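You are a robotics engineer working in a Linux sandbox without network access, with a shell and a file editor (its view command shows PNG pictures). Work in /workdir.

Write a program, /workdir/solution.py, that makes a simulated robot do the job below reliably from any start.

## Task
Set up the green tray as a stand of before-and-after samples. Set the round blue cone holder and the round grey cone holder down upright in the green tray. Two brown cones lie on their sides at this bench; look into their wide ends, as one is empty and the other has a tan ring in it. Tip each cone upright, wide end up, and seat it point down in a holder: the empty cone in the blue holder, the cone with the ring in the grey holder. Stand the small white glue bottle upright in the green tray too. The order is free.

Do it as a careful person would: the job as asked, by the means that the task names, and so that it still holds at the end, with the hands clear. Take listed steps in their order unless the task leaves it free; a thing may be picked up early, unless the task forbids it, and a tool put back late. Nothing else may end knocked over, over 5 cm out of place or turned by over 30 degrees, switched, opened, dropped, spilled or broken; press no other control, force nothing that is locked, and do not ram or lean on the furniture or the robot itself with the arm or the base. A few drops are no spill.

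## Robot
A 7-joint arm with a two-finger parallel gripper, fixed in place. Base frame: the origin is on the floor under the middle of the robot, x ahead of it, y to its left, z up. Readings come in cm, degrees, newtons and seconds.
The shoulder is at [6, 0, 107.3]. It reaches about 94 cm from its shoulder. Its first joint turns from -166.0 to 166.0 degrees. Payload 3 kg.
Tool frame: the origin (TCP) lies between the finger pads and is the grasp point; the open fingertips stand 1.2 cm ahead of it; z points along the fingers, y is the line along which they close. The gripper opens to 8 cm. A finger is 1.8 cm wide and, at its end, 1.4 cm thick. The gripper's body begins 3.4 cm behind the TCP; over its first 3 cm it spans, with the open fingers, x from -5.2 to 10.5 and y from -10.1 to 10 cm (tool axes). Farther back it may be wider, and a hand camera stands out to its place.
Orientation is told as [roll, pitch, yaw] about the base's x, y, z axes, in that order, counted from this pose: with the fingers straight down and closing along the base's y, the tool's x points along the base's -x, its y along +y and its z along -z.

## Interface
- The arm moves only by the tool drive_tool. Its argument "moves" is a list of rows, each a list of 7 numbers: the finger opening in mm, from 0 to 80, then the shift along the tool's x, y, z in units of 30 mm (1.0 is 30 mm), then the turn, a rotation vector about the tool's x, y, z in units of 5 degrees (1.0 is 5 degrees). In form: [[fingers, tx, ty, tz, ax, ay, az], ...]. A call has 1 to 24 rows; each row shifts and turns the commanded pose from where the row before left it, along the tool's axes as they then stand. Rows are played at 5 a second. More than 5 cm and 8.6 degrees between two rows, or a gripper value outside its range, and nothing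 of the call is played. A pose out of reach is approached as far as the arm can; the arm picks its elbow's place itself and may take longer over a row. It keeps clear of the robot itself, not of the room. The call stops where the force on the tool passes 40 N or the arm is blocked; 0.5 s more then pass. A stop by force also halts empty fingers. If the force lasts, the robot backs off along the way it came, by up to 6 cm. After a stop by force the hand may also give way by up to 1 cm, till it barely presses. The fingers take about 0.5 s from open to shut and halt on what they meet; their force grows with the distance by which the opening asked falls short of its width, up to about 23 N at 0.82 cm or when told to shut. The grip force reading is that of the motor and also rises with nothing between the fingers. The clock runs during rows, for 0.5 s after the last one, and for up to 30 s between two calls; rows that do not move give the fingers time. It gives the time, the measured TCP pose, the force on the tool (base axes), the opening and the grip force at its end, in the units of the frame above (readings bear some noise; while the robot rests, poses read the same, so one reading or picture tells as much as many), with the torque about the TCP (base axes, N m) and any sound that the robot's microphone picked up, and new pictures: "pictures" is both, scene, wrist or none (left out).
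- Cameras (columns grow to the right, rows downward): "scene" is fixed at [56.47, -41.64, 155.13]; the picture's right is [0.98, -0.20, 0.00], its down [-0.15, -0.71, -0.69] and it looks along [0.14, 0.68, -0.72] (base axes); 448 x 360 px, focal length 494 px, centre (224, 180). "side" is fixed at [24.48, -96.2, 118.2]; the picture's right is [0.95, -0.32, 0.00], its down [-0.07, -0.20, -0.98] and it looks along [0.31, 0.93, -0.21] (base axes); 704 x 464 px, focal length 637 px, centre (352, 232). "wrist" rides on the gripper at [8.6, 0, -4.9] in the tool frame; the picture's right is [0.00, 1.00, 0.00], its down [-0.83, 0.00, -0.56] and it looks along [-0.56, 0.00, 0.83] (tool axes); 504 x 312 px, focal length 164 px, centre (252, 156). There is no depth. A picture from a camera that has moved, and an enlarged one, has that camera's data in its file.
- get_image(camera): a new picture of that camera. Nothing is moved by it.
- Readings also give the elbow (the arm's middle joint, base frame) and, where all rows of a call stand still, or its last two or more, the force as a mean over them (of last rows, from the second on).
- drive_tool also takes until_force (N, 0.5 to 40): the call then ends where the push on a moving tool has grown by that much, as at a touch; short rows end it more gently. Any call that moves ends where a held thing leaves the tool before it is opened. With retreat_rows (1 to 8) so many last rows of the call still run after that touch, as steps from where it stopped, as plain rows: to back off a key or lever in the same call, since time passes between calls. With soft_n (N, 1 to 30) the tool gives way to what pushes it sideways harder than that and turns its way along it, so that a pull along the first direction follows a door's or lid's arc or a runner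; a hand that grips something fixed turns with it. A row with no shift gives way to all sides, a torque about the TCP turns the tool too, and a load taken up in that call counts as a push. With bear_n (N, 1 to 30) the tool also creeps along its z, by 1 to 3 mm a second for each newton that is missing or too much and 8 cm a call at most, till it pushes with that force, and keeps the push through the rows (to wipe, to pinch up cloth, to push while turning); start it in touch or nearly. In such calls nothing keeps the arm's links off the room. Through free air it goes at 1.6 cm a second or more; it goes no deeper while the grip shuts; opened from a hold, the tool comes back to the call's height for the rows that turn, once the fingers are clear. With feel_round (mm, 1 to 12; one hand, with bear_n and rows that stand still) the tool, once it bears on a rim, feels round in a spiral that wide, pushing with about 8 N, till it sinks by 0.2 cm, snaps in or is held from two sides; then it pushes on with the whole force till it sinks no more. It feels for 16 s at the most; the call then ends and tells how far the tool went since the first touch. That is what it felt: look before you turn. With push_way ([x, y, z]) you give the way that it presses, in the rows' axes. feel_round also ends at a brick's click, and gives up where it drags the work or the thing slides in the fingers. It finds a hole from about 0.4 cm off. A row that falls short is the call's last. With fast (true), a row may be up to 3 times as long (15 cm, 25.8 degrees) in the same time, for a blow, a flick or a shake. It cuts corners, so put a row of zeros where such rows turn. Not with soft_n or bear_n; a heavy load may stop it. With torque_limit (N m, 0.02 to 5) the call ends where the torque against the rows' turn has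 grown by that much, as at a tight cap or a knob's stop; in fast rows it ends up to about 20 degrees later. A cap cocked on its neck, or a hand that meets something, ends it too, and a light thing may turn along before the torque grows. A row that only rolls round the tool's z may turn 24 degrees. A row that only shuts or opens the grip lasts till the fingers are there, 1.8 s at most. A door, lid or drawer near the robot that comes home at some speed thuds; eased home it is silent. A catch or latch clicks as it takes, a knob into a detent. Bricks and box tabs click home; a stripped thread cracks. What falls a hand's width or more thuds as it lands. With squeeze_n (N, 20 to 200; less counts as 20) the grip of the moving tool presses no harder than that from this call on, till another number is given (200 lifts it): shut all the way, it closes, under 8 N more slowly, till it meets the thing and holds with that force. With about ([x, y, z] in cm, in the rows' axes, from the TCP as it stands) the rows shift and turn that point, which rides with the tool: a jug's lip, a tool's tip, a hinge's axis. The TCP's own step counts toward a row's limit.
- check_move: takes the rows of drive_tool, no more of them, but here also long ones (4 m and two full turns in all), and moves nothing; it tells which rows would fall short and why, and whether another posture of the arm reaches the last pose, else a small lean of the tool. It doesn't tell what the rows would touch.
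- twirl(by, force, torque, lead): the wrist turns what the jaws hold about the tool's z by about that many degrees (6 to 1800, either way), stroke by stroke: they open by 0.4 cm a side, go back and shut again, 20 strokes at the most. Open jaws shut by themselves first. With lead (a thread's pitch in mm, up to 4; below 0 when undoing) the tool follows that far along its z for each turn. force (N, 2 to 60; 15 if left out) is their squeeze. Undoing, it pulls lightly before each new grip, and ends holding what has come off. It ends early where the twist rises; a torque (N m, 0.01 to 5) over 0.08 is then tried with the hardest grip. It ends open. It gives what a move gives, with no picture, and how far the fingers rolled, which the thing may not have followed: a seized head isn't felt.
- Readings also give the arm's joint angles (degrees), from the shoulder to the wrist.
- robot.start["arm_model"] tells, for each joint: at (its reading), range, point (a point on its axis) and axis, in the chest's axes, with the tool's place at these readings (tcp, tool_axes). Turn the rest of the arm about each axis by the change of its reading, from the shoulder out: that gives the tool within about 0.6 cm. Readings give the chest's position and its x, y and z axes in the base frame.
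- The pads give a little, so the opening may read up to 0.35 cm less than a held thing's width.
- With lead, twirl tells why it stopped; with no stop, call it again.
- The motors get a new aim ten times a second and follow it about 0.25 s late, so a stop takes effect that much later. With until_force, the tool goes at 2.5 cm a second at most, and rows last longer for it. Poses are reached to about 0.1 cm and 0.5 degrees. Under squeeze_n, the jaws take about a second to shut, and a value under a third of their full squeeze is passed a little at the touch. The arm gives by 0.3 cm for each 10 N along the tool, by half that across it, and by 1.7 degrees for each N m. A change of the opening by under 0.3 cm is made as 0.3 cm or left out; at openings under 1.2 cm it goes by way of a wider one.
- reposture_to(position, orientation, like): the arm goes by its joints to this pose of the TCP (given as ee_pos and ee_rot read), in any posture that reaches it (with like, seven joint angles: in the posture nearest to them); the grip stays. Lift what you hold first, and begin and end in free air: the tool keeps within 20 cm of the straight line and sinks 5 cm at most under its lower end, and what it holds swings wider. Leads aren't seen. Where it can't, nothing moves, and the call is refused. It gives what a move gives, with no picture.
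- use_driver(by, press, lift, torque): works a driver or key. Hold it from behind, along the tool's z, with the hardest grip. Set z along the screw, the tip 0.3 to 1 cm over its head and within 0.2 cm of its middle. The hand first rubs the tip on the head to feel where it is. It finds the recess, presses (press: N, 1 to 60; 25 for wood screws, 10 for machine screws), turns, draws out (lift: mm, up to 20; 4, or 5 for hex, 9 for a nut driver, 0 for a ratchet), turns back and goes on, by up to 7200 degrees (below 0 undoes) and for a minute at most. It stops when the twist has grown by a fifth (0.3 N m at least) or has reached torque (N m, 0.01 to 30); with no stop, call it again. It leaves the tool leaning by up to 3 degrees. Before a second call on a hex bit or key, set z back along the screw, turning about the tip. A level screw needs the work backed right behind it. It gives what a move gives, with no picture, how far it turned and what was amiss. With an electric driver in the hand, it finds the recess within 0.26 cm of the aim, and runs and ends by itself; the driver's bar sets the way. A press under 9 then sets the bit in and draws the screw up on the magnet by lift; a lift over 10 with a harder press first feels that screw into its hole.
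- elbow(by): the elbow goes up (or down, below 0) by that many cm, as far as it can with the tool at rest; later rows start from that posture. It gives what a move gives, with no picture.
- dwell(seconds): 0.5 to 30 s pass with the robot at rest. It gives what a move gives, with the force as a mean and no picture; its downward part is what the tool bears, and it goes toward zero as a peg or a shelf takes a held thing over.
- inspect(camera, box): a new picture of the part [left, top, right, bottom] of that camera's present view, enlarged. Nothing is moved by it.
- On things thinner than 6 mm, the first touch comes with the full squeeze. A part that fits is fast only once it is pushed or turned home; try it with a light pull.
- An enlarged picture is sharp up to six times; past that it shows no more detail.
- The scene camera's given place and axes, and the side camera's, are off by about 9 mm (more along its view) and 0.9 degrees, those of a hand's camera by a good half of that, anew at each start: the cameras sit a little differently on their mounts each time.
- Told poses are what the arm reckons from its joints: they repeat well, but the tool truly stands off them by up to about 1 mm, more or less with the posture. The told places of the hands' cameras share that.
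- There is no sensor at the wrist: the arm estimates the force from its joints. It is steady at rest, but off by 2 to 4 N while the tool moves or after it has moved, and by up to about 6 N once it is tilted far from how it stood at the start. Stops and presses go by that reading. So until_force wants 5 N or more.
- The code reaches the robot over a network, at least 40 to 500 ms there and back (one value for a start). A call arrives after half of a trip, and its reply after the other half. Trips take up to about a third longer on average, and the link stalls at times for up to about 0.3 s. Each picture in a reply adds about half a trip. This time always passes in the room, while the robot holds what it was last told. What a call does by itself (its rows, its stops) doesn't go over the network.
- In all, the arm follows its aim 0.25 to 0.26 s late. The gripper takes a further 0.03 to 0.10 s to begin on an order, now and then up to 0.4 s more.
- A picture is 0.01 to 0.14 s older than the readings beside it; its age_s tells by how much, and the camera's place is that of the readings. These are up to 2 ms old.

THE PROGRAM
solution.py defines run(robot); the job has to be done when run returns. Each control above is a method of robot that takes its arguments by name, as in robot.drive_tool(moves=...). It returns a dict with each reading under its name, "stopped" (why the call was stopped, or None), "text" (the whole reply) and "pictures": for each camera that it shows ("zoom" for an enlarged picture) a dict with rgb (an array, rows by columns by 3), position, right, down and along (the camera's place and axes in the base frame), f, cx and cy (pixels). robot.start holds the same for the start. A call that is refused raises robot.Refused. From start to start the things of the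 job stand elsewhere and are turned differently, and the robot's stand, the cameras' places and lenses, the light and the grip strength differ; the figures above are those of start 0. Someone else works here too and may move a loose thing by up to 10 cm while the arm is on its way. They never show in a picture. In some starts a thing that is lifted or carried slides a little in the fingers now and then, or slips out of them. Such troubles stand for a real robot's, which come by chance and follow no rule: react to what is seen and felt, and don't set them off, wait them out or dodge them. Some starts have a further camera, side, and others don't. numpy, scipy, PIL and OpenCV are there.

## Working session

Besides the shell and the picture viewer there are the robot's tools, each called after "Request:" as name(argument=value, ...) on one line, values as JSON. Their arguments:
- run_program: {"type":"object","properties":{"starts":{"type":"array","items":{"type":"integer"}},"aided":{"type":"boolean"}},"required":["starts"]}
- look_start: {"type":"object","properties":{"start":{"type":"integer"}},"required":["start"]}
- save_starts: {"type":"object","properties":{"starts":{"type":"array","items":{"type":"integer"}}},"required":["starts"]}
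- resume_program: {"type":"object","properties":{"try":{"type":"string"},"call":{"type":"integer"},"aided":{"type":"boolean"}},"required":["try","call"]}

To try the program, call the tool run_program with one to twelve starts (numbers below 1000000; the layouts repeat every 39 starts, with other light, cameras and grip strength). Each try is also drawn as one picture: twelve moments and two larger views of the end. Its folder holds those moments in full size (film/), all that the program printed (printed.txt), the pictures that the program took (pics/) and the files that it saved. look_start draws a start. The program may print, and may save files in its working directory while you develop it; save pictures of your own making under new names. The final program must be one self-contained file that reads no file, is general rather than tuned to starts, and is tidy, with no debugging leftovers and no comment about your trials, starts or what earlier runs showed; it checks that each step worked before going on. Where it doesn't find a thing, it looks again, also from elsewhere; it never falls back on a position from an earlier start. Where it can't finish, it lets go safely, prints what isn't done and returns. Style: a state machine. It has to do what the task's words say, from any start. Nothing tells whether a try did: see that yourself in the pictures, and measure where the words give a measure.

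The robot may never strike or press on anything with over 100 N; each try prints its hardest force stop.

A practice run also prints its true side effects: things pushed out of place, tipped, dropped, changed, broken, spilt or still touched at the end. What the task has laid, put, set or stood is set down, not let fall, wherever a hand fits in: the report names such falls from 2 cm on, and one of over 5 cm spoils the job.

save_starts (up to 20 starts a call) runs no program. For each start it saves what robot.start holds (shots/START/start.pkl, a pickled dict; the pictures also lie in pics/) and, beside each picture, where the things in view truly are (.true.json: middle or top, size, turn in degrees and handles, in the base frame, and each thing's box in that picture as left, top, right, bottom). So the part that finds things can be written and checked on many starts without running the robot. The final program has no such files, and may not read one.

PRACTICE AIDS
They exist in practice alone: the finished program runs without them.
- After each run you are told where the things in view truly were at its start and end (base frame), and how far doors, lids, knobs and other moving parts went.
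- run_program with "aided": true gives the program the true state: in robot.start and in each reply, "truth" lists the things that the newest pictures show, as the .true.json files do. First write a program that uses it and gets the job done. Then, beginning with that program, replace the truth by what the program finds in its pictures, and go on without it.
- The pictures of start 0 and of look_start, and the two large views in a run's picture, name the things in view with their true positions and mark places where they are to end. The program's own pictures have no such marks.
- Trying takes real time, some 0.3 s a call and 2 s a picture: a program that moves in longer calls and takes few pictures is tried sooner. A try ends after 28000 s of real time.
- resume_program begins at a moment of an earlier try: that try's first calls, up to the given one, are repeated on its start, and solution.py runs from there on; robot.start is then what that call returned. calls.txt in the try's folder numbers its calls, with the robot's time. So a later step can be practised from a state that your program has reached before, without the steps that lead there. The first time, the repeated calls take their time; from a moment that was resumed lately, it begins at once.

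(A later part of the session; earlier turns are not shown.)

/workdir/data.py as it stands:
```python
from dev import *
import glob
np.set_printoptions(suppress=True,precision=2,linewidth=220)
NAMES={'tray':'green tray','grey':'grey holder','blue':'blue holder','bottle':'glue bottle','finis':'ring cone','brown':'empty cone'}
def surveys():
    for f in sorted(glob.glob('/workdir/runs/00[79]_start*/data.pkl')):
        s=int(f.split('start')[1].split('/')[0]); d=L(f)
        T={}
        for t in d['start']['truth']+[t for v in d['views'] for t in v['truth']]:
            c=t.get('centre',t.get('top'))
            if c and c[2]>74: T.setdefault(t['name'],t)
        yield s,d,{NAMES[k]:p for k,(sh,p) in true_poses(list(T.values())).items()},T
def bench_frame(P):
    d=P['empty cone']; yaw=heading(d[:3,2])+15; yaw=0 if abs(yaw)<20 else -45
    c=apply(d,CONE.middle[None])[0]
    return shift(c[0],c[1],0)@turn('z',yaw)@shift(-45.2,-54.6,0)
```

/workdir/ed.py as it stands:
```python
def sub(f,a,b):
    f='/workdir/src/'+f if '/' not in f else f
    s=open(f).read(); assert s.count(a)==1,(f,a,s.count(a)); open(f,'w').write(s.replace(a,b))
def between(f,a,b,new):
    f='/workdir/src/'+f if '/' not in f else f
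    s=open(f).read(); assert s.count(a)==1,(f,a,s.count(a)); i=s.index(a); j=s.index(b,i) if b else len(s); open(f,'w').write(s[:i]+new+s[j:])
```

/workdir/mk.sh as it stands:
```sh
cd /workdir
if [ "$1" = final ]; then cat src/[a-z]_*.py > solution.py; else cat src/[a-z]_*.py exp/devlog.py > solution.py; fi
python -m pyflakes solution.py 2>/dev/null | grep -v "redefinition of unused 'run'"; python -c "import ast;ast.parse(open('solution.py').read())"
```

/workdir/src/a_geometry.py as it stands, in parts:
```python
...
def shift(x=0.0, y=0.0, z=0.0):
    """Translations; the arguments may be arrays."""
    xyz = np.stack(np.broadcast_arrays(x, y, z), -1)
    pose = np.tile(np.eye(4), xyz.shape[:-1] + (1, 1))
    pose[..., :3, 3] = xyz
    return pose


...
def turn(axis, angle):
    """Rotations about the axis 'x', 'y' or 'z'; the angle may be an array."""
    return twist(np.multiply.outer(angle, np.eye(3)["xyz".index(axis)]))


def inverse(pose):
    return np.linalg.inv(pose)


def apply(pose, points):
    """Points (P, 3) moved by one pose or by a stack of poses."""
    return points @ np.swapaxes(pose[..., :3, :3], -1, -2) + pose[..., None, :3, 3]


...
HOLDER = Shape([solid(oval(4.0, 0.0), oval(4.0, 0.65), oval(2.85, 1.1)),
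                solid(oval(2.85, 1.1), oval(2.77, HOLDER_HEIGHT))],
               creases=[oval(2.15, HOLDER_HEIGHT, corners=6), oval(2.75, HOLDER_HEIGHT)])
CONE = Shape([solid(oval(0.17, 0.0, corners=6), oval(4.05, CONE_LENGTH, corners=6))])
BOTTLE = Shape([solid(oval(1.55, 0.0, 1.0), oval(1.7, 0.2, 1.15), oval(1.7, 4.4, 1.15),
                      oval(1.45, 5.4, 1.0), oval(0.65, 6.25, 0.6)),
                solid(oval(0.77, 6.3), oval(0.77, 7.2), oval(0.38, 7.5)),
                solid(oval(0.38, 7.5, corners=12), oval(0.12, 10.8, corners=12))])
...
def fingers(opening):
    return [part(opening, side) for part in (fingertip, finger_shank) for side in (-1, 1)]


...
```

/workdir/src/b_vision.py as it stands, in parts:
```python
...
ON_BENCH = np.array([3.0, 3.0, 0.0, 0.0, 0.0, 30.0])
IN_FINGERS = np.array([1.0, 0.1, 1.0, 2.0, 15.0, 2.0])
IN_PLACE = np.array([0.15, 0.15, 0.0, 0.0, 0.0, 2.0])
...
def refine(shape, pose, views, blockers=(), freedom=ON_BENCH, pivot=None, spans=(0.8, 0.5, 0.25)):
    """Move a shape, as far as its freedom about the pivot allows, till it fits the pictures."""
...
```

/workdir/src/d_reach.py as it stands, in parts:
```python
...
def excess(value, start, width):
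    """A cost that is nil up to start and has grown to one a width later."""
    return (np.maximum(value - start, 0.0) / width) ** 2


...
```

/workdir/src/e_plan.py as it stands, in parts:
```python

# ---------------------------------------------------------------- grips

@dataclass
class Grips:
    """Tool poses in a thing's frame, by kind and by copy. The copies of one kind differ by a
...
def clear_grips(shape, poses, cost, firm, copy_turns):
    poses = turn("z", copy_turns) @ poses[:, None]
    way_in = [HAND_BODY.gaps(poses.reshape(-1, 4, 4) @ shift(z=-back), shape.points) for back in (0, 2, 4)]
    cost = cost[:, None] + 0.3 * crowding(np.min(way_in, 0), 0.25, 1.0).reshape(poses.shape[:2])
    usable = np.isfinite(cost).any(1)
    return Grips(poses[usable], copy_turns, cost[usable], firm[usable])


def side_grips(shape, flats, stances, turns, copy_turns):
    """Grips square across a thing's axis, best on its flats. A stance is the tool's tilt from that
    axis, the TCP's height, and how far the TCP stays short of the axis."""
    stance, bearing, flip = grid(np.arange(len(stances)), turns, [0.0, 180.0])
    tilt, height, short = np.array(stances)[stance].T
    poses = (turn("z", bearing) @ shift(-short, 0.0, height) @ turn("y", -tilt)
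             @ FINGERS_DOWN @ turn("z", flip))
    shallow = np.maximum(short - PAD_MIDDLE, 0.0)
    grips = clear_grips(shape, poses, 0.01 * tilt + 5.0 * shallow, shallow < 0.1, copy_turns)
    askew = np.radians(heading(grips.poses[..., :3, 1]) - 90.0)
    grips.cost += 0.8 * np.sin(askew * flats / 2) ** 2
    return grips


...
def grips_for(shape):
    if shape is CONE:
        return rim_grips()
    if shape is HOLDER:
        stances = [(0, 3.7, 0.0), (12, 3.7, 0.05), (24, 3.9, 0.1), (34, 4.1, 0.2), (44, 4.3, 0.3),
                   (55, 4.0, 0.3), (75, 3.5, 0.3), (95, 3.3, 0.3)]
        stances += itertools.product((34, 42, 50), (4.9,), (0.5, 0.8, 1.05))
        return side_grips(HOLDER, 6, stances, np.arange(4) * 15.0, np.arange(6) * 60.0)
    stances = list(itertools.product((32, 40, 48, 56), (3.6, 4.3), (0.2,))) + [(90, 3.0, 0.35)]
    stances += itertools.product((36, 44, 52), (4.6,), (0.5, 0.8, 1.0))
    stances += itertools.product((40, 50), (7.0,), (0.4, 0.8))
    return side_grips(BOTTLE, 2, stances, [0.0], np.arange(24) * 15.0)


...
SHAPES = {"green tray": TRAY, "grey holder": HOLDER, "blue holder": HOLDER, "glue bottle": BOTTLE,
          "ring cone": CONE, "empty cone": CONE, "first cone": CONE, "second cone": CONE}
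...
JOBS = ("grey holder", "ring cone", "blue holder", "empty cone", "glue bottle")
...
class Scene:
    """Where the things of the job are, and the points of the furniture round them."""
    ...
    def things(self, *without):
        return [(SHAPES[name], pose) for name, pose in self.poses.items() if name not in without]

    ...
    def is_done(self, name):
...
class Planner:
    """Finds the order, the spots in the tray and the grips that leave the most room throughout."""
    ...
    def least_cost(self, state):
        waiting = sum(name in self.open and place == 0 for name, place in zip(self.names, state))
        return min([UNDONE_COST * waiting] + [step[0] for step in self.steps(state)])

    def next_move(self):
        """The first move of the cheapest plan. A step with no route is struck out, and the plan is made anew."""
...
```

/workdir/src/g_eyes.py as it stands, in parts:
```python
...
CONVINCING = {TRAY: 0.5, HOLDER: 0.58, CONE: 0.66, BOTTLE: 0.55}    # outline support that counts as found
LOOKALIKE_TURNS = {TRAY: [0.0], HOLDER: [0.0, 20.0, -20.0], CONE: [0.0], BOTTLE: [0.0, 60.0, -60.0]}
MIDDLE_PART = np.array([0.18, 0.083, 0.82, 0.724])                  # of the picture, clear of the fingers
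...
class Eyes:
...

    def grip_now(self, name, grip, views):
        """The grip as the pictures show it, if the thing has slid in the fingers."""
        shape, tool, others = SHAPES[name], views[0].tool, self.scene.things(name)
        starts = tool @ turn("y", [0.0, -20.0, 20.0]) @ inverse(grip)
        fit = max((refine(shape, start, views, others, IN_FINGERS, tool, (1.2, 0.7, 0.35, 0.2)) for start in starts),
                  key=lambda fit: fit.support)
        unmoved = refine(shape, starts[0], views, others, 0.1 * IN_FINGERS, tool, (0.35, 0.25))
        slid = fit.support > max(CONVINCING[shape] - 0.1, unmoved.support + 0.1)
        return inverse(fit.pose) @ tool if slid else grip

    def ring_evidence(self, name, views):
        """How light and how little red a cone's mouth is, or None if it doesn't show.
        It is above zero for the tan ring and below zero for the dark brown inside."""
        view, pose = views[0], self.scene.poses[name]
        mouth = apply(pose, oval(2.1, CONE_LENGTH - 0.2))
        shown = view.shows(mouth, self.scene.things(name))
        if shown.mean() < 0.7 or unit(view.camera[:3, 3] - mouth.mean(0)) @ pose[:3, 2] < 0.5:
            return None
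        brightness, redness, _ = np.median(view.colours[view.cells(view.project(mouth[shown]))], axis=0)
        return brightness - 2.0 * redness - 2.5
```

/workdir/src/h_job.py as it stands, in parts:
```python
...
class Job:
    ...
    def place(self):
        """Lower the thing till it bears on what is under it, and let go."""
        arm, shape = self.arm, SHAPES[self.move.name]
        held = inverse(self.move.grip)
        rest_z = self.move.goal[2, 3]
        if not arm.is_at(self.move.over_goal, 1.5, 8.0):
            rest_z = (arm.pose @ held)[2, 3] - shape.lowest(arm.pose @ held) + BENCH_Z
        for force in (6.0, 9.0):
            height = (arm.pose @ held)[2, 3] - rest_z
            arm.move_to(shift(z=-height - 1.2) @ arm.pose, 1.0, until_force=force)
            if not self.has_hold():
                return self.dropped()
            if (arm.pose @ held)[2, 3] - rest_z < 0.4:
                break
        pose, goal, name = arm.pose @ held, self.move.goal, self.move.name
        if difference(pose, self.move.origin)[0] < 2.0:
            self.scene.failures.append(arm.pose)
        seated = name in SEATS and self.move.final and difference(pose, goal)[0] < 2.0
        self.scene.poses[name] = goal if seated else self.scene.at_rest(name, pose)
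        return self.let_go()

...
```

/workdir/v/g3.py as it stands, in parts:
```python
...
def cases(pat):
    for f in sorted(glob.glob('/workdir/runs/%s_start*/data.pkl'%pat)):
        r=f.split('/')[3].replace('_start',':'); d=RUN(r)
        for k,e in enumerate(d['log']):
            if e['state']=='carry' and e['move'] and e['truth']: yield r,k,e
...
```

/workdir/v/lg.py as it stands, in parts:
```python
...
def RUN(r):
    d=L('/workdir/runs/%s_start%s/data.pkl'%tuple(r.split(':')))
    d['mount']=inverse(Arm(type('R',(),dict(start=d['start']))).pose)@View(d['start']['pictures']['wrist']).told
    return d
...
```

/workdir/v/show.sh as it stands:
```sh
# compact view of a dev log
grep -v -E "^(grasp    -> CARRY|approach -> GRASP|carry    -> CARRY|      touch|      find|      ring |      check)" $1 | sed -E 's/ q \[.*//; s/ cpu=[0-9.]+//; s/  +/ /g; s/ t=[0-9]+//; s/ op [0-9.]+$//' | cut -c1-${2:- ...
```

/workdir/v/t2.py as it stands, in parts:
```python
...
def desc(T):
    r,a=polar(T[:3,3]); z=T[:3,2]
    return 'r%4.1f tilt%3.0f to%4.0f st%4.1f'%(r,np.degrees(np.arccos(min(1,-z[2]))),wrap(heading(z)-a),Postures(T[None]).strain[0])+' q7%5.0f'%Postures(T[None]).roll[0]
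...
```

```bash
cd /workdir; export OMP_NUM_THREADS=1 OPENBLAS_NUM_THREADS=1; cat > /tmp/e.py <<'E'
import sys; sys.path.insert(0,'/workdir')
from ed import *
between('g_eyes.py','    def grip_now','    def ring_evidence','''    def grip_now(self, name, grip, views):
        """The grip as the pictures show it, if the thing has slid in the fingers."""
        shape, tool, others = SHAPES[name], views[0].tool, self.scene.things(name)
        unmoved, slid = 0.0, []
        for spin in turn("z", LOOKALIKE_TURNS[shape]):
            start = tool @ inverse(grip) @ spin
            unmoved = max(unmoved, refine(shape, start, views, others, 0.1 * IN_FINGERS[shape], tool, (0.35, 0.25)).support)
            fit = refine(shape, start, views, others, IN_FINGERS[shape], tool, (1.2, 0.7, 0.35, 0.2))
            slid.append(replace(fit, pose=fit.pose @ inverse(spin)))
        fit = max(slid, key=lambda fit: fit.support)
        return inverse(fit.pose) @ tool if fit.support > max(CONVINCING[shape] - 0.1, unmoved + 0.1) else grip

''')
sub('b_vision.py','IN_FINGERS = np.array([1.0, 0.1, 1.0, 2.0, 15.0, 2.0])','''IN_FINGERS = {CONE: np.array([1.0, 0.1, 1.0, 2.0, 15.0, 2.0]),
              HOLDER: np.array([1.0, 0.1, 1.0, 0.0, 0.0, 0.0]),
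              BOTTLE: np.array([1.0, 0.1, 1.0, 0.0, 2.0, 0.0])}''')
sub('g_eyes.py','BOTTLE: [0.0, 60.0, -60.0]}','BOTTLE: [0.0, 36.0, -36.0, 72.0, -72.0]}')
E
python /tmp/e.py; cd v; (python g3.py '01[23]' > /tmp/a.txt & python g3.py 017; wait; cat /tmp/a.txt)
```

```text
017:10 50 glue bottle op 2.0 before 0.72 3.8 after 0.31 1.3
017:20 13 grey holder op 5.2 before 1.17 0.0 after 0.08 0.0
017:20 14 grey holder op 5.2 before 0.62 5.5 after 0.17 5.5
017:20 19 ring cone op 7.0 before 0.59 3.8 after 0.23 0.4
017:20 34 blue holder op 5.9 before 1.14 0.3 after 1.14 0.3
017:20 35 blue holder op 5.9 before 1.14 0.5 after 1.14 0.5
017:20 36 blue holder op 5.9 before 0.97 5.7 after 0.97 5.7
017:20 41 empty cone op 6.9 before 0.55 5.4 after 0.24 2.6
017:21 33 empty cone op 7.0 before 0.48 4.1 after 0.19 0.3
017:22 21 glue bottle op 1.5 before 0.60 2.8 after 0.60 2.8
017:22 22 glue bottle op 1.5 before 0.32 10.5 after 0.49 10.5
017:24 27 glue bottle op 1.5 before 0.60 4.8 after 0.78 4.7
017:24 28 glue bottle op 1.5 before 0.91 15.7 after 0.56 14.3
017:25 12 grey holder op 5.2 before 0.24 7.0 after 0.24 7.0
017:25 24 glue bottle op 1.3 before 1.03 9.0 after 1.03 9.0
017:25 40 empty cone op 6.9 before 0.57 4.9 after 0.16 0.3
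lder 53 [0.23 0.64 0.19 0.64] [1.17 6.97 1.14 6.97]
cone 53 [0.17 0.68 0.15 0.4 ] [0.59 5.43 0.4  2.62]
ttle 33 [0.28 1.73 0.27 1.68] [ 1.03 15.67  1.03 14.33]
012:0 25 glue bottle op 1.5 before 0.22 3.8 after 0.22 3.8
012:1 40 blue holder op 5.2 before 0.18 6.8 after 0.64 6.8
012:1 81 empty cone op 6.9 before 0.61 4.9 after 0.28 0.1
012:4 21 glue bottle op 1.5 before 0.33 3.8 after 0.31 3.8
012:4 26 glue bottle op 2.9 before 0.07 6.8 after 0.07 6.8
012:5 52 grey holder op 5.2 before 0.75 0.7 after 1.86 0.7
012:5 53 grey holder op 5.2 before 0.34 7.7 after 0.34 7.7
013:0 38 blue holder op 5.3 before 0.45 3.8 after 0.19 3.8
013:0 39 blue holder op 5.3 before 0.41 4.7 after 0.41 4.7
013:1 13 grey holder op 5.2 before 1.07 0.1 after 1.07 0.1
013:1 28 glue bottle op 1.4 before 0.90 4.8 after 0.84 3.5
013:1 37 glue bottle op 1.4 before 1.12 2.8 after 0.99 2.7
013:1 38 glue bottle op 1.4 before 0.92 3.7 after 0.40 3.5
013:1 39 glue bottle op 1.4 before 0.93 4.8 after 1.73 4.9
013:1 43 glue bottle op 2.1 before 0.72 0.2 after 0.11 0.9
013:1 48 blue holder op 5.2 before 0.71 0.7 after 0.21 0.7
013:1 49 blue holder op 5.2 before 0.73 0.8 after 0.73 0.8
013:1 54 empty cone op 6.9 before 0.46 5.4 after 0.19 0.4
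013:12 17 grey holder op 5.2 before 0.39 5.5 after 0.39 5.5
013:12 34 empty cone op 7.0 before 0.51 4.9 after 0.17 0.4
013:13 12 grey holder op 5.2 before 0.98 2.8 after 0.20 2.8
lder 88 [0.2  0.67 0.19 0.67] [1.07 7.67 1.86 7.67]
cone 115 [0.2  0.55 0.18 0.4 ] [0.61 5.44 0.44 2.49]
ttle 41 [0.28 1.12 0.27 1.15] [1.12 6.85 1.73 6.85]
```

```bash
cd /workdir; export OMP_NUM_THREADS=1 OPENBLAS_NUM_THREADS=1; cat > /tmp/e.py <<'E'
import sys; sys.path.insert(0,'/workdir')
from ed import *
between('e_plan.py','    stances = list(itertools.product((32, 40, 48, 56)','\n\n\n# ------','''    stances = [*itertools.product((32, 40, 48, 56), (3.6, 4.3), (0.2,)), (68, 4.2, 0.2), (90, 3.0, 0.35),
               *itertools.product((36, 44, 52), (4.6,), (0.5, 0.8)),
               *itertools.product((26, 38, 50), (7.5,), (0.2, 0.6))]        # the last ones take the cap
    return side_grips(BOTTLE, 2, stances, [0.0], np.arange(24) * 15.0)''')
sub('e_plan.py','''    grips = clear_grips(shape, poses, 0.01 * tilt + 5.0 * shallow, shallow < 0.1, copy_turns)
''','''    cost = 0.01 * tilt + 5.0 * shallow + excess(height, 5.0, 2.0)
    grips = clear_grips(shape, poses, cost, shallow < 0.1, copy_turns)
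''')
sub('h_job.py','shift(z=-height - 1.2)','shift(z=-height - 2.2)')
E
python /tmp/e.py; (python v/t2.py 0 1 4 7 > /tmp/a.txt &  python v/t2.py 22 24 25 31; wait; cat /tmp/a.txt) | grep -E "==|glue" | cut -c1-130; bash mk.sh
```

```text
== layout 22
  glue bottle 1 cost   8.3 | r80.5 tilt 38 to -42 st 0.7 q7   84 | r67.2 tilt 38 to 105 st 0.4 q7 -134 | [5.6 0. ] 1.2s routes 5 0
== layout 24
  glue bottle 1 cost   6.5 | r86.4 tilt 38 to -44 st 0.7 q7   73 | r63.5 tilt 38 to 120 st 0.3 q7 -140 | [5.6 0. ] 1.2s routes 9 0
== layout 25
  glue bottle 0 cost  14.6 | r85.6 tilt 38 to -50 st 0.8 q7   79 | r69.2 tilt 38 to  -6 st 0.1 q7   -2 | [26.2 -4.6] 3.5s routes 1
  glue bottle 1 cost   4.4 | r69.7 tilt 26 to  70 st 0.4 q7   79 | r66.0 tilt 26 to  90 st 0.3 q7   61 | [-5.6  0. ] 0.9s routes 6
== layout 31
   none; undone ['glue bottle']
== layout 0
  glue bottle 1 cost   7.8 | r90.4 tilt 50 to -23 st 2.0 q7 -123 | r48.5 tilt 50 to 135 st 0.2 q7   21 | [-5.6 -8.2] 1.1s routes 4
== layout 1
  glue bottle 1 cost  15.8 | r90.6 tilt 50 to   3 st 1.0 q7  -13 | r80.0 tilt 50 to   0 st 0.2 q7   -2 | [5.6 8.2] 3.9s routes 11 
== layout 4
  glue bottle 1 cost   9.6 | r90.0 tilt 50 to -22 st 1.5 q7   61 | r63.5 tilt 50 to 105 st 0.4 q7 -140 | [5.6 0. ] 1.0s routes 2 0
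== layout 7
  glue bottle 0 cost  13.7 | r87.7 tilt 38 to -36 st 1.0 q7   61 | r75.1 tilt 38 to  -3 st 0.0 q7   -2 | [31.3 -0.7] 2.4s routes 1
  glue bottle 1 cost   4.2 | r75.5 tilt 26 to  12 st 0.1 q7  -25 | r66.0 tilt 26 to  90 st 0.2 q7 -117 | [-5.6  0. ] 1.2s routes 1
```

Request:
run_program(starts=[24,25,4,7,10,27,29,30,32,33], aided=true)

```text
start 24: the program ran to its end; ended at 314 s after 163 calls; force stops 0; side effects: none; picture: runs/018_start24/film.png
truly, at the start (base frame, cm): cone holder middle [85.7, 39.1, 77.6], turned 151.0 degrees; green packing tray top [55.8, 37.5, 75.4], turned -45.0 degrees; cone holder middle [62.9, 16.3, 77.6], turned -45.0 degrees; brown cone middle [70.6, 6.7, 76.8], turned 30.0 degrees; blue cone holder top [85.7, 39.1, 75.5], turned 151.0 degrees; finished cone middle [46.9, 36.2, 77.2], turned 130.0 degrees; grey cone holder top [62.9, 16.3, 75.5], turned -45.0 degrees; glue bottle middle [92.5, -0.5, 80.4], turned -104.0 degrees; green packing tray middle [55.8, 37.5, 77.5], turned -45.0 degrees
truly, at the end (base frame, cm): cone holder middle [46.2, 35.7, 78.0], turned -70.0 degrees; green packing tray top [55.9, 37.5, 75.4], turned -45.0 degrees; cone holder middle [61.6, 43.3, 78.0], turned -139.0 degrees; brown cone middle [46.2, 35.7, 80.8], turned -129.0 degrees; blue cone holder top [46.2, 35.7, 75.9], turned -70.0 degrees; finished cone middle [61.6, 43.3, 80.8], turned 161.0 degrees; grey cone holder top [61.6, 43.3, 75.9], turned -139.0 degrees; glue bottle middle [59.7, 33.6, 80.8], turned -57.0 degrees; green packing tray middle [55.9, 37.5, 77.5], turned -45.0 degrees; black backpack middle [42.7, 62.8, 82.5], turned -45.0 degrees; tied cable coil middle [67.5, 61.9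, 75.8], turned -105.0 degrees; orange box middle [81.8, 67.7, 117.0], turned -39.0 degrees; marker pen middle [71.9, 75.5, 115.4], turned -49.0 degrees; blue label box middle [89.1, 61.6, 115.9], turned -39.0 degrees; marker pen middle [96.4, 50.5, 115.4], turned -42.0 degrees
truly, parts that move: drill feed lever turns from 0 (shut) to 75 (open) degrees: -0 at the start, -0 to -0 on the way, -0 at the end
The stand of samples is set up.

start 25: the program ran to its end; ended at 334 s after 198 calls; force stops 0; side effects: none; picture: runs/018_start25/film.png
truly, at the start (base frame, cm): cone holder middle [45.1, 67.9, 77.6], turned 115.0 degrees; green packing tray top [13.0, 66.0, 75.4], turned 0.0 degrees; cone holder middle [33.0, 56.0, 77.6], turned 0.0 degrees; brown cone middle [45.2, 54.6, 76.8], turned 75.0 degrees; blue cone holder top [45.1, 67.9, 75.5], turned 115.0 degrees; finished cone middle [7.6, 58.7, 77.2], turned 175.0 degrees; grey cone holder top [33.0, 56.0, 75.5], turned 0.0 degrees; glue bottle middle [66.2, 61.4, 80.4], turned 86.0 degrees; green packing tray middle [13.0, 66.0, 77.5], turned 0.0 degrees; black backpack middle [-14.2, 74.6, 82.5], turned 0.0 degrees; backpack strap middle [-11.2, 48.6, 67.6]
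truly, at the end (base frame, cm): cone holder middle [13.0, 57.3, 78.0], turned -84.0 degrees; green packing tray top [13.0, 66.0, 75.4], turned 0.0 degrees; cone holder middle [18.6, 74.3, 78.0], turned 19.0 degrees; brown cone middle [13.0, 57.3, 80.8], turned 156.0 degrees; blue cone holder top [13.0, 57.3, 75.9], turned -84.0 degrees; finished cone middle [18.6, 74.2, 80.8], turned -161.0 degrees; grey cone holder top [18.6, 74.3, 75.9], turned 19.0 degrees; glue bottle middle [7.2, 66.1, 80.8], turned -169.0 degrees; green packing tray middle [13.0, 66.0, 77.5], turned 0.0 degrees; black backpack middle [-14.2, 74.6, 82.5], turned 0.0 degrees; tied cable coil middle [4.0, 91.5, 75.8], turned -60.0 degrees; orange box middle [10.0, 105.7, 117.0], turned 6.0 degrees; marker pen middle [-2.5, 104.2, 115.4], turned -4.0 degrees; blue label box middle [19.5, 106.5, 115.9], turned 6.0 degrees; marker pen middle [32.5, 103.8, 115.4], turned 3.0 degrees
truly, parts that move: drill feed lever turns from 0 (shut) to 75 (open) degrees: -0 at the start, -0 to -0 on the way, -0 at the end
The glue bottle slipped out of the fingers.
The stand of samples is set up.

start 4: the program ran to its end; ended at 290 s after 151 calls; force stops 0; side effects: none; picture: runs/018_start4/film.png
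truly, at the start (base frame, cm): cone holder middle [83.9, 33.6, 77.6], turned 0.0 degrees; green packing tray top [55.9, 37.5, 75.4], turned -45.0 degrees; cone holder middle [74.0, 23.8, 77.6], turned 149.0 degrees; brown cone middle [70.6, 6.6, 76.8], turned 30.0 degrees; blue cone holder top [83.9, 33.6, 75.5], turned 0.0 degrees; finished cone middle [46.9, 36.1, 77.2], turned 130.0 degrees; grey cone holder top [74.0, 23.8, 75.5], turned 149.0 degrees; glue bottle middle [95.9, 7.1, 80.4], turned 28.0 degrees
truly, at the end (base frame, cm): cone holder middle [57.8, 47.5, 78.0], turned 106.0 degrees; green packing tray top [55.9, 37.5, 75.4], turned -45.0 degrees; cone holder middle [54.2, 27.9, 78.0], turned 152.0 degrees; brown cone middle [57.8, 47.5, 80.8], turned 166.0 degrees; blue cone holder top [57.8, 47.5, 75.9], turned 106.0 degrees; finished cone middle [54.2, 27.9, 80.8], turned -148.0 degrees; grey cone holder top [54.2, 27.9, 75.9], turned 152.0 degrees; glue bottle middle [55.1, 37.3, 80.8], turned -21.0 degrees; green packing tray middle [55.9, 37.5, 77.5], turned -45.0 degrees; black backpack middle [42.7, 62.8, 82.5], turned -45.0 degrees; tied cable coil middle [67.5, 61.9, 75.8], turned -105.0 degrees; blue label box middle [89.1, 61.5, 115.9], turned -39.0 degrees; marker pen middle [96.4, 50.4, 115.4], turned -42.0 degrees
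truly, parts that move: drill feed lever turns from 0 (shut) to 75 (open) degrees: -0 at the start, -0 to -0 on the way, -0 at the end
The stand of samples is set up.

start 7: the program ran to its end; ended at 235 s after 127 calls; force stops 0; side effects: none; picture: runs/018_start7/film.png
truly, at the start (base frame, cm): cone holder middle [36.7, 79.4, 77.6], turned -148.0 degrees; green packing tray top [13.0, 66.0, 75.4], turned 0.0 degrees; cone holder middle [33.0, 56.0, 77.6], turned 0.0 degrees; brown cone middle [45.2, 54.6, 76.8], turned 75.0 degrees; blue cone holder top [36.7, 79.4, 75.5], turned -148.0 degrees; finished cone middle [7.6, 58.7, 77.2], turned 175.0 degrees; grey cone holder top [33.0, 56.0, 75.5], turned 0.0 degrees; glue bottle middle [65.3, 65.3, 80.4], turned 57.0 degrees; black backpack middle [-14.2, 74.6, 82.5], turned 0.0 degrees; backpack strap middle [-11.2, 48.6, 67.6]; backpack strap middle [-19.7, 48.5, 64.6]
truly, at the end (base frame, cm): cone holder middle [13.0, 57.9, 78.0], turned 85.0 degrees; green packing tray top [13.0, 66.0, 75.4], turned 0.0 degrees; cone holder middle [13.0, 74.4, 78.0], turned -37.0 degrees; brown cone middle [13.0, 57.9, 80.8], turned 145.0 degrees; blue cone holder top [13.0, 57.9, 75.9], turned 85.0 degrees; finished cone middle [13.0, 74.4, 80.8], turned -157.0 degrees; grey cone holder top [13.0, 74.4, 75.9], turned -37.0 degrees; glue bottle middle [18.6, 65.7, 80.8], turned 126.0 degrees; green packing tray middle [13.0, 66.0, 77.5], turned 0.0 degrees; black backpack middle [-14.2, 74.6, 82.5], turned 0.0 degrees; tied cable coil middle [4.0, 91.5, 75.8], turned -60.0 degrees; orange box middle [10.0, 105.7, 117.0], turned 6.0 degrees; marker pen middle [-2.5, 104.2, 115.4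], turned -4.0 degrees; blue label box middle [19.5, 106.5, 115.9], turned 6.0 degrees; marker pen middle [32.5, 103.8, 115.4], turned 3.0 degrees
The stand of samples is set up.

start 10: the program ran to its end; ended at 332 s after 189 calls; force stops 0; side effects: none; picture: runs/018_start10/film.png
truly, at the start (base frame, cm): cone holder middle [42.8, 72.2, 77.6], turned 80.0 degrees; green packing tray top [11.9, 72.4, 75.4], turned 180.0 degrees; cone holder middle [33.0, 61.0, 77.6], turned 0.0 degrees; brown cone middle [45.2, 59.6, 76.8], turned 75.0 degrees; blue cone holder top [42.8, 72.2, 75.5], turned 80.0 degrees; finished cone middle [17.4, 79.7, 77.2], turned -5.0 degrees; grey cone holder top [33.0, 61.0, 75.5], turned 0.0 degrees; glue bottle middle [56.0, 72.5, 80.4], turned -173.0 degrees; black backpack middle [-14.2, 79.6, 82.5], turned 0.0 degrees; drill quill middle [-42.0, 68.0, 102.0], slid to -0.0 (shut 0.0, open 4.6); backpack strap middle [-11.2, 53.6, 67.6]; drill feed lever middle [-35.3, 73.7, 111.5], turned to -0.0 degrees (shut 0.0, open 75.0); drill chuck middle [-42.0, 68.0, 95.0], turned to 0.0 degrees (shut 0.0, open 360.0); backpack strap middle [-19.7, 53.5, 64.6]; green packing tray middle [11.9, 72.4, 77.5], turned 180.0 degrees; drill cable middle [-17.8, 60.1, 58.5]
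truly, at the end (base frame, cm): cone holder middle [6.1, 72.5, 78.0], turned -145.0 degrees; green packing tray top [11.9, 72.4, 75.4], turned 180.0 degrees; cone holder middle [11.8, 64.1, 78.0], turned 22.0 degrees; brown cone middle [6.1, 72.5, 80.8], turned -145.0 degrees; blue cone holder top [6.1, 72.5, 75.9], turned -145.0 degrees; finished cone middle [17.4, 79.9, 77.2], turned -5.0 degrees; grey cone holder top [11.8, 64.1, 75.9], turned 22.0 degrees; glue bottle middle [12.0, 80.9, 80.8], turned -84.0 degrees; green packing tray middle [11.9, 72.4, 77.5], turned 180.0 degrees; black backpack middle [-14.2, 79.6, 82.5], turned 0.0 degrees; marker pen middle [-2.5, 109.2, 115.4], turned -4.0 degrees; tied cable coil middle [4.0, 96.5, 75.8], turned -60.0 degrees; orange box middle [10.0, 110.7, 117.0], turned 6.0 degrees; blue label box middle [19.5, 111.5, 115.9], turned 6.0 degrees; drill feed lever middle [-35.3, 73.7, 111.5], turned to -0.0 degrees (shut 0.0, open 75.0); marker pen middle [32.5, 108.8, 115.4], turned 3.0 degrees
truly, parts that move: drill quill slides from 0 (shut) to 46 (open) mm: -0 at the start, -0 to -0 on the way, -0 at the end; drill feed lever turns from 0 (shut) to 75 (open) degrees: -0 at the start, -0 to -0 on the way, -0 at the end; drill chuck turns from 0 (shut) to 360 (open) degrees: 0 at the start, 0 to 0 on the way, 0 at the end
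Not in place: ring cone

start 27: the program ran to its end; ended at 241 s after 108 calls; force stops 0; side effects: none; picture: runs/018_start27/film.png
truly, at the start (base frame, cm): cone holder middle [75.6, 45.3, 77.6], turned 27.0 degrees; green packing tray top [53.3, 35.1, 75.4], turned 136.0 degrees; cone holder middle [62.9, 16.3, 77.6], turned -45.0 degrees; brown cone middle [70.6, 6.6, 76.8], turned 30.0 degrees; blue cone holder top [75.6, 45.3, 75.5], turned 27.0 degrees; finished cone middle [62.3, 36.5, 77.2], turned -49.0 degrees; grey cone holder top [62.9, 16.3, 75.5], turned -45.0 degrees; glue bottle middle [82.9, -6.3, 80.4], turned 79.0 degrees; green packing tray middle [53.3, 35.1, 77.5], turned 136.0 degrees; black backpack middle [42.7, 62.8, 82.5], turned -45.0 degrees; backpack strap middle [26.4, 42.3, 67.6]; drill feed lever middle [23.6, 73.5, 111.5], turned to -0.0 degrees (shut 0.0, open 75.0)
truly, at the end (base frame, cm): cone holder middle [51.5, 25.5, 78.0], turned 88.0 degrees; green packing tray top [53.3, 35.1, 75.4], turned 136.0 degrees; cone holder middle [43.5, 33.1, 78.0], turned -19.0 degrees; brown cone middle [51.5, 25.5, 80.8], turned 88.0 degrees; blue cone holder top [51.5, 25.5, 75.9], turned 88.0 degrees; finished cone middle [62.3, 36.5, 77.2], turned -49.0 degrees; grey cone holder top [43.5, 33.1, 75.9], turned -19.0 degrees; glue bottle middle [54.9, 44.8, 80.8], turned -101.0 degrees; green packing tray middle [53.3, 35.1, 77.5], turned 136.0 degrees; black backpack middle [42.7, 62.8, 82.5], turned -45.0 degrees; tied cable coil middle [67.5, 61.9, 75.8], turned -105.0 degrees; marker pen middle [71.9, 75.4, 115.4], turned -49.0 degrees; orange box middle [81.8, 67.7, 117.0], turned -39.0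 degrees
truly, parts that move: drill feed lever turns from 0 (shut) to 75 (open) degrees: -0 at the start, -0 to -0 on the way, -0 at the end
Not in place: ring cone

start 29: the program ran to its end; ended at 316 s after 158 calls; force stops 0; side effects: none; picture: runs/018_start29/film.png
truly, at the start (base frame, cm): cone holder middle [34.8, 86.0, 77.6], turned 43.0 degrees; green packing tray top [13.0, 71.0, 75.4], turned 0.0 degrees; cone holder middle [33.0, 61.0, 77.6], turned 0.0 degrees; brown cone middle [45.2, 59.6, 76.8], turned 75.0 degrees; blue cone holder top [34.8, 86.0, 75.5], turned 43.0 degrees; finished cone middle [7.6, 63.7, 77.2], turned 175.0 degrees; grey cone holder top [33.0, 61.0, 75.5], turned 0.0 degrees; glue bottle middle [48.8, 75.5, 80.4], turned -158.0 degrees
truly, at the end (base frame, cm): cone holder middle [18.5, 62.5, 78.0], turned 18.0 degrees; green packing tray top [13.0, 71.0, 75.4], turned 0.0 degrees; cone holder middle [7.6, 78.9, 78.0], turned -33.0 degrees; brown cone middle [18.5, 62.5, 80.8], turned 138.0 degrees; blue cone holder top [18.5, 62.5, 75.9], turned 18.0 degrees; finished cone middle [7.6, 78.9, 80.8], turned -153.0 degrees; grey cone holder top [7.6, 78.9, 75.9], turned -33.0 degrees; glue bottle middle [12.9, 70.8, 80.8], turned -125.0 degrees; green packing tray middle [13.0, 71.0, 77.5], turned 0.0 degrees; black backpack middle [-14.2, 79.6, 82.5], turned 0.0 degrees; tied cable coil middle [4.0, 96.5, 75.8], turned -60.0 degrees; marker pen middle [-2.5, 109.2, 115.4], turned -4.0 degrees; orange box middle [10.0, 110.7, 117.0], turned 6.0 degrees; blue label box middle [19.5, 111.5, 115.9], turned 6.0 degrees; drill feed lever middle [-35.3, 73.7, 111.5], turned to -0.0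 degrees (shut 0.0, open 75.0)
truly, parts that move: drill feed lever turns from 0 (shut) to 75 (open) degrees: -0 at the start, -0 to -0 on the way, -0 at the end
The stand of samples is set up.

start 30: the program ran to its end; ended at 241 s after 137 calls; force stops 0; side effects: none; picture: runs/018_start30/film.png
truly, at the start (base frame, cm): cone holder middle [92.2, 17.0, 77.6], turned 1.0 degrees; green packing tray top [56.6, 38.5, 75.4], turned -47.0 degrees; cone holder middle [74.0, 23.8, 77.6], turned 136.0 degrees; brown cone middle [70.6, 6.7, 76.8], turned 30.0 degrees; blue cone holder top [92.2, 17.0, 75.5], turned 1.0 degrees; finished cone middle [47.5, 37.4, 77.2], turned 128.0 degrees; grey cone holder top [74.0, 23.8, 75.5], turned 136.0 degrees; glue bottle middle [80.2, -4.2, 80.4], turned 55.0 degrees
truly, at the end (base frame, cm): cone holder middle [62.8, 44.0, 78.0], turned 41.0 degrees; green packing tray top [56.6, 38.5, 75.4], turned -47.0 degrees; cone holder middle [54.6, 28.8, 78.0], turned 151.0 degrees; brown cone middle [62.7, 44.0, 80.8], turned 160.0 degrees; blue cone holder top [62.8, 44.0, 75.9], turned 41.0 degrees; finished cone middle [54.6, 28.8, 80.8], turned -149.0 degrees; grey cone holder top [54.6, 28.8, 75.9], turned 151.0 degrees; glue bottle middle [52.5, 42.7, 80.8], turned 146.0 degrees; green packing tray middle [56.6, 38.5, 77.5], turned -47.0 degrees; black backpack middle [42.7, 62.8, 82.5], turned -45.0 degrees; tied cable coil middle [67.5, 61.9, 75.8], turned -105.0 degrees; marker pen middle [96.4, 50.5, 115.4], turned -42.0 degrees
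The stand of samples is set up.

start 32: the program ran to its end; ended at 331 s after 171 calls; force stops 0; side effects: none; picture: runs/018_start32/film.png
truly, at the start (base frame, cm): cone holder middle [40.6, 77.6, 77.6], turned -122.0 degrees; green packing tray top [13.0, 66.0, 75.4], turned 0.0 degrees; cone holder middle [33.0, 56.0, 77.6], turned 0.0 degrees; brown cone middle [45.2, 54.6, 76.8], turned 75.0 degrees; blue cone holder top [40.6, 77.6, 75.5], turned -122.0 degrees; finished cone middle [7.6, 58.7, 77.2], turned 175.0 degrees; grey cone holder top [33.0, 56.0, 75.5], turned 0.0 degrees; glue bottle middle [52.5, 70.9, 80.4], turned -157.0 degrees; green packing tray middle [13.0, 66.0, 77.5], turned 0.0 degrees; black backpack middle [-14.2, 74.6, 82.5], turned 0.0 degrees; backpack strap middle [-11.2, 48.6, 67.6]
truly, at the end (base frame, cm): cone holder middle [19.0, 74.1, 78.0], turned -91.0 degrees; green packing tray top [13.0, 66.0, 75.4], turned 0.0 degrees; cone holder middle [18.7, 57.9, 78.0], turned -41.0 degrees; brown cone middle [19.0, 74.1, 80.8], turned 149.0 degrees; blue cone holder top [19.0, 74.1, 75.9], turned -91.0 degrees; finished cone middle [18.7, 57.9, 80.8], turned -101.0 degrees; grey cone holder top [18.7, 57.9, 75.9], turned -41.0 degrees; glue bottle middle [7.3, 65.9, 80.8], turned -21.0 degrees; green packing tray middle [13.0, 66.0, 77.5], turned 0.0 degrees; black backpack middle [-14.2, 74.6, 82.5], turned 0.0 degrees; tied cable coil middle [4.0, 91.5, 75.8], turned -60.0 degrees; orange box middle [10.0, 105.7, 117.0], turned 6.0 degrees; marker pen middle [-2.5, 104.2, 115.4], turned -4.0 degrees; blue label box middle [19.5, 106.5, 115.9], turned 6.0 degrees
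truly, parts that move: drill feed lever turns from 0 (shut) to 75 (open) degrees: -0 at the start, -0 to -0 on the way, -0 at the end
The glue bottle slipped out of the fingers.
The stand of samples is set up.

start 33: the program ran to its end; ended at 243 s after 135 calls; force stops 0; side effects: none; picture: runs/018_start33/film.png
truly, at the start (base frame, cm): cone holder middle [41.0, 79.3, 77.6], turned -10.0 degrees; green packing tray top [13.0, 66.0, 75.4], turned 0.0 degrees; cone holder middle [33.0, 56.0, 77.6], turned 0.0 degrees; brown cone middle [45.2, 54.6, 76.8], turned 75.0 degrees; blue cone holder top [41.0, 79.3, 75.5], turned -10.0 degrees; finished cone middle [7.6, 58.7, 77.2], turned 175.0 degrees; grey cone holder top [33.0, 56.0, 75.5], turned 0.0 degrees; glue bottle middle [55.7, 58.7, 80.4], turned 30.0 degrees; green packing tray middle [13.0, 66.0, 77.5], turned 0.0 degrees; black backpack middle [-14.2, 74.6, 82.5], turned 0.0 degrees; backpack strap middle [-11.2, 48.6, 67.6]
truly, at the end (base frame, cm): cone holder middle [12.7, 74.5, 78.0], turned 92.0 degrees; green packing tray top [13.0, 66.0, 75.4], turned 0.0 degrees; cone holder middle [18.5, 58.0, 78.0], turned -42.0 degrees; brown cone middle [12.7, 74.5, 80.8], turned -148.0 degrees; blue cone holder top [12.7, 74.5, 75.9], turned 92.0 degrees; finished cone middle [18.5, 58.0, 80.8], turned -102.0 degrees; grey cone holder top [18.5, 58.0, 75.9], turned -42.0 degrees; glue bottle middle [6.9, 66.4, 80.8], turned 134.0 degrees; green packing tray middle [13.0, 66.0, 77.5], turned 0.0 degrees; black backpack middle [-14.2, 74.6, 82.5], turned 0.0 degrees; tied cable coil middle [4.0, 91.5, 75.8], turned -60.0 degrees; orange box middle [10.0, 105.7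, 117.0], turned 6.0 degrees; marker pen middle [-2.5, 104.2, 115.4], turned -4.0 degrees; blue label box middle [19.5, 106.5, 115.9], turned 6.0 degrees; marker pen middle [32.5, 103.8, 115.4], turned 3.0 degrees
truly, parts that move: drill feed lever turns from 0 (shut) to 75 (open) degrees: -0 at the start, -0 to -0 on the way, -0 at the end
The stand of samples is set up.
```

```bash
cd /workdir; for s in 10 27; do echo "== $s"; bash v/show.sh runs/018_start$s/dev.txt 130 | grep -v -E "^ (green|grey|blue|glue|first|second) |carry -> PLACE|place -> PLAN|slid" | head -30; done; cd v; export OMP_NUM_THREADS=1; cat > p1.py <<'E'
from lg import *
from t2 import desc
def scene_at(r,k):
    d=RUN(r); sc=Scene(); sc.poses=dict(d['log'][k]['poses']); sc.furniture=d['furniture']
    first=next(x for x in d['log'] if x['state']=='identify')['poses']
    sc.bench=np.vstack([apply(p,SHAPES[n].corners[SHAPES[n].corners[:,2]==0])[:,:2] for n,p in first.items()])
    return sc
def first_plan(r): return next(k for k,x in enumerate(RUN(r)['log']) if x['state']=='approach')
def play(sc,show=True):
    out=[]
    for k in range(10):
        pl=Planner(sc); m=pl.next_move()
        if m is None: break
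        out.append(m.name.split()[0]+'*'*(not m.final))
        if show: print('  %-11s %d cost%6.1f | %s | %s | %s'%(m.name,m.final,pl.least_cost((0,)*len(pl.names)),desc(m.origin@m.grip),desc(m.goal@m.grip),(inverse(sc.poses['green tray'])@m.goal)[:2,3]),pl.struck)
        sc.poses[m.name]=m.goal
        if all(sc.is_done(n) for n in JOBS): break
    return out,[n for n in JOBS if not sc.is_done(n)]
if __name__=='__main__':
    for r in sys.argv[1:]: print(r); print(play(scene_at(r,first_plan(r))))
E
(python p1.py 018:10 > /tmp/a.txt & python p1.py 018:27; wait; cat /tmp/a.txt)
```

```text
== 10
 travel FAILED r79.7 a80 z100.0 tilt0 to161 from r73.2 a77 z99.9 tilt0 to84
survey -> IDENTIFY pic=18 [ 0.16 -0.38 -0.14 -0.19 0.22 -0.32] 2832
identify -> PLAN pic=20
plan -> APPROACH pic=20 grey holder final=1 | r66.7 a66 z78.9 tilt24 to160 | r64.6 a85 z79.3 tilt24 to165
plan -> APPROACH pic=25 ring cone final=1 | r76.1 a82 z79.8 tilt45 to-19 | r65.0 a84 z85.9 tilt32 to119
 travel FAILED r65.0 a84 z92.1 tilt32 to119 from r76.0 a82 z80.8 tilt45 to-20
 travel FAILED r63.8 a84 z92.1 tilt32 to59 from r76.0 a82 z80.8 tilt45 to-20
 travel FAILED r63.2 a85 z92.1 tilt32 to-2 from r76.0 a82 z80.8 tilt45 to-20
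plan -> APPROACH pic=29 blue holder final=1 | r80.9 a63 z78.9 tilt24 to-38 | r72.4 a90 z79.3 tilt24 to75
 UNTWIST [89. 26. -5. 82. 2. 72. -1.]
plan -> APPROACH pic=33 blue holder final=1 | r80.8 a63 z79.1 tilt34 to-32 | r72.4 a90 z79.5 tilt34 to75
plan -> APPROACH pic=38 glue bottle final=1 | r87.9 a55 z82.5 tilt38 to-25 | r80.7 a86 z82.9 tilt38 to30
plan -> APPROACH pic=43 empty cone final=1 | r72.4 a53 z79.4 tilt45 to90 | r72.0 a89 z85.9 tilt32 to66
plan -> REVIEW pic=49 
review -> PLAN pic=51
plan -> LEAVE pic=51 
leave -> None pic=51 
== 27
survey -> IDENTIFY pic=7 [-0.24 0.12 -0.47 -0.03 -0.46 -0.34] 3082
identify -> PLAN pic=9
plan -> APPROACH pic=9 grey holder final=1 | r59.2 a16 z78.9 tilt24 to135 | r50.1 a41 z79.3 tilt24 to135
plan -> APPROACH pic=14 blue holder final=1 | r82.9 a33 z78.7 tilt12 to-2 | r52.1 a29 z79.1 tilt12 to60
plan -> APPROACH pic=19 empty cone final=1 | r66.3 a2 z79.4 tilt45 to96 | r50.9 a29 z85.9 tilt32 to9
plan -> APPROACH pic=25 glue bottle final=1 | r77.0 a-5 z82.5 tilt26 to-17 | r66.5 a42 z82.9 tilt26 to120
plan -> REVIEW pic=30 
 UNTWIST [ 25. 1. 12. 118. -0. 61. 0.]
review -> PLAN pic=32
plan -> LEAVE pic=32 
leave -> None pic=32 
018:27
  grey holder 1 cost  17.0 | r59.2 tilt 24 to 135 st 0.2 q7   27 | r50.1 tilt 24 to 135 st 0.1 q7   27 | [5.6 8.2] set()
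  blue holder 1 cost 111.0 | r82.9 tilt 12 to  -2 st 0.3 q7    4 | r52.1 tilt 12 to  60 st 0.2 q7  -82 | [-5.6  8.2] {('ring cone', None), ('ring cone', 0)}
  glue bottle 1 cost 107.5 | r77.0 tilt 26 to -17 st 0.1 q7   33 | r66.5 tilt 26 to 120 st 0.2 q7 -134 | [ 5.6 -8.2] {('ring cone', 0), ('ring cone', None)}
  empty cone  1 cost 101.7 | r66.3 tilt 45 to  96 st 0.4 q7    4 | r50.9 tilt 32 to   0 st 0.6 q7   -2 | [-5.6  8.2] {('ring cone', 0), ('ring cone', None)}
(['grey', 'blue', 'glue', 'empty'], ['ring cone'])
018:10
  grey holder 1 cost  19.9 | r66.7 tilt 24 to 160 st 0.0 q7   15 | r64.6 tilt 24 to 165 st 0.1 q7   10 | [0.  8.2] set()
  ring cone   1 cost  20.7 | r76.1 tilt 45 to -19 st 1.6 q7 -111 | r65.1 tilt 32 to 121 st 0.2 q7 -140 | [0.  8.2] set()
  glue bottle 1 cost   9.1 | r87.9 tilt 38 to -25 st 0.4 q7   50 | r80.5 tilt 38 to  60 st 0.5 q7  -94 | [ 5.6 -8.2] set()
  blue holder 1 cost   5.1 | r81.0 tilt 12 to -38 st 0.1 q7 -134 | r81.4 tilt 12 to -45 st 0.1 q7 -128 | [-5.6 -8.2] set()
  empty cone  1 cost   2.0 | r72.4 tilt 45 to  90 st 0.5 q7   15 | r80.8 tilt 32 to  61 st 0.2 q7  -88 | [-5.6 -8.2] set()
(['grey', 'ring', 'glue', 'blue', 'empty'], [])
```

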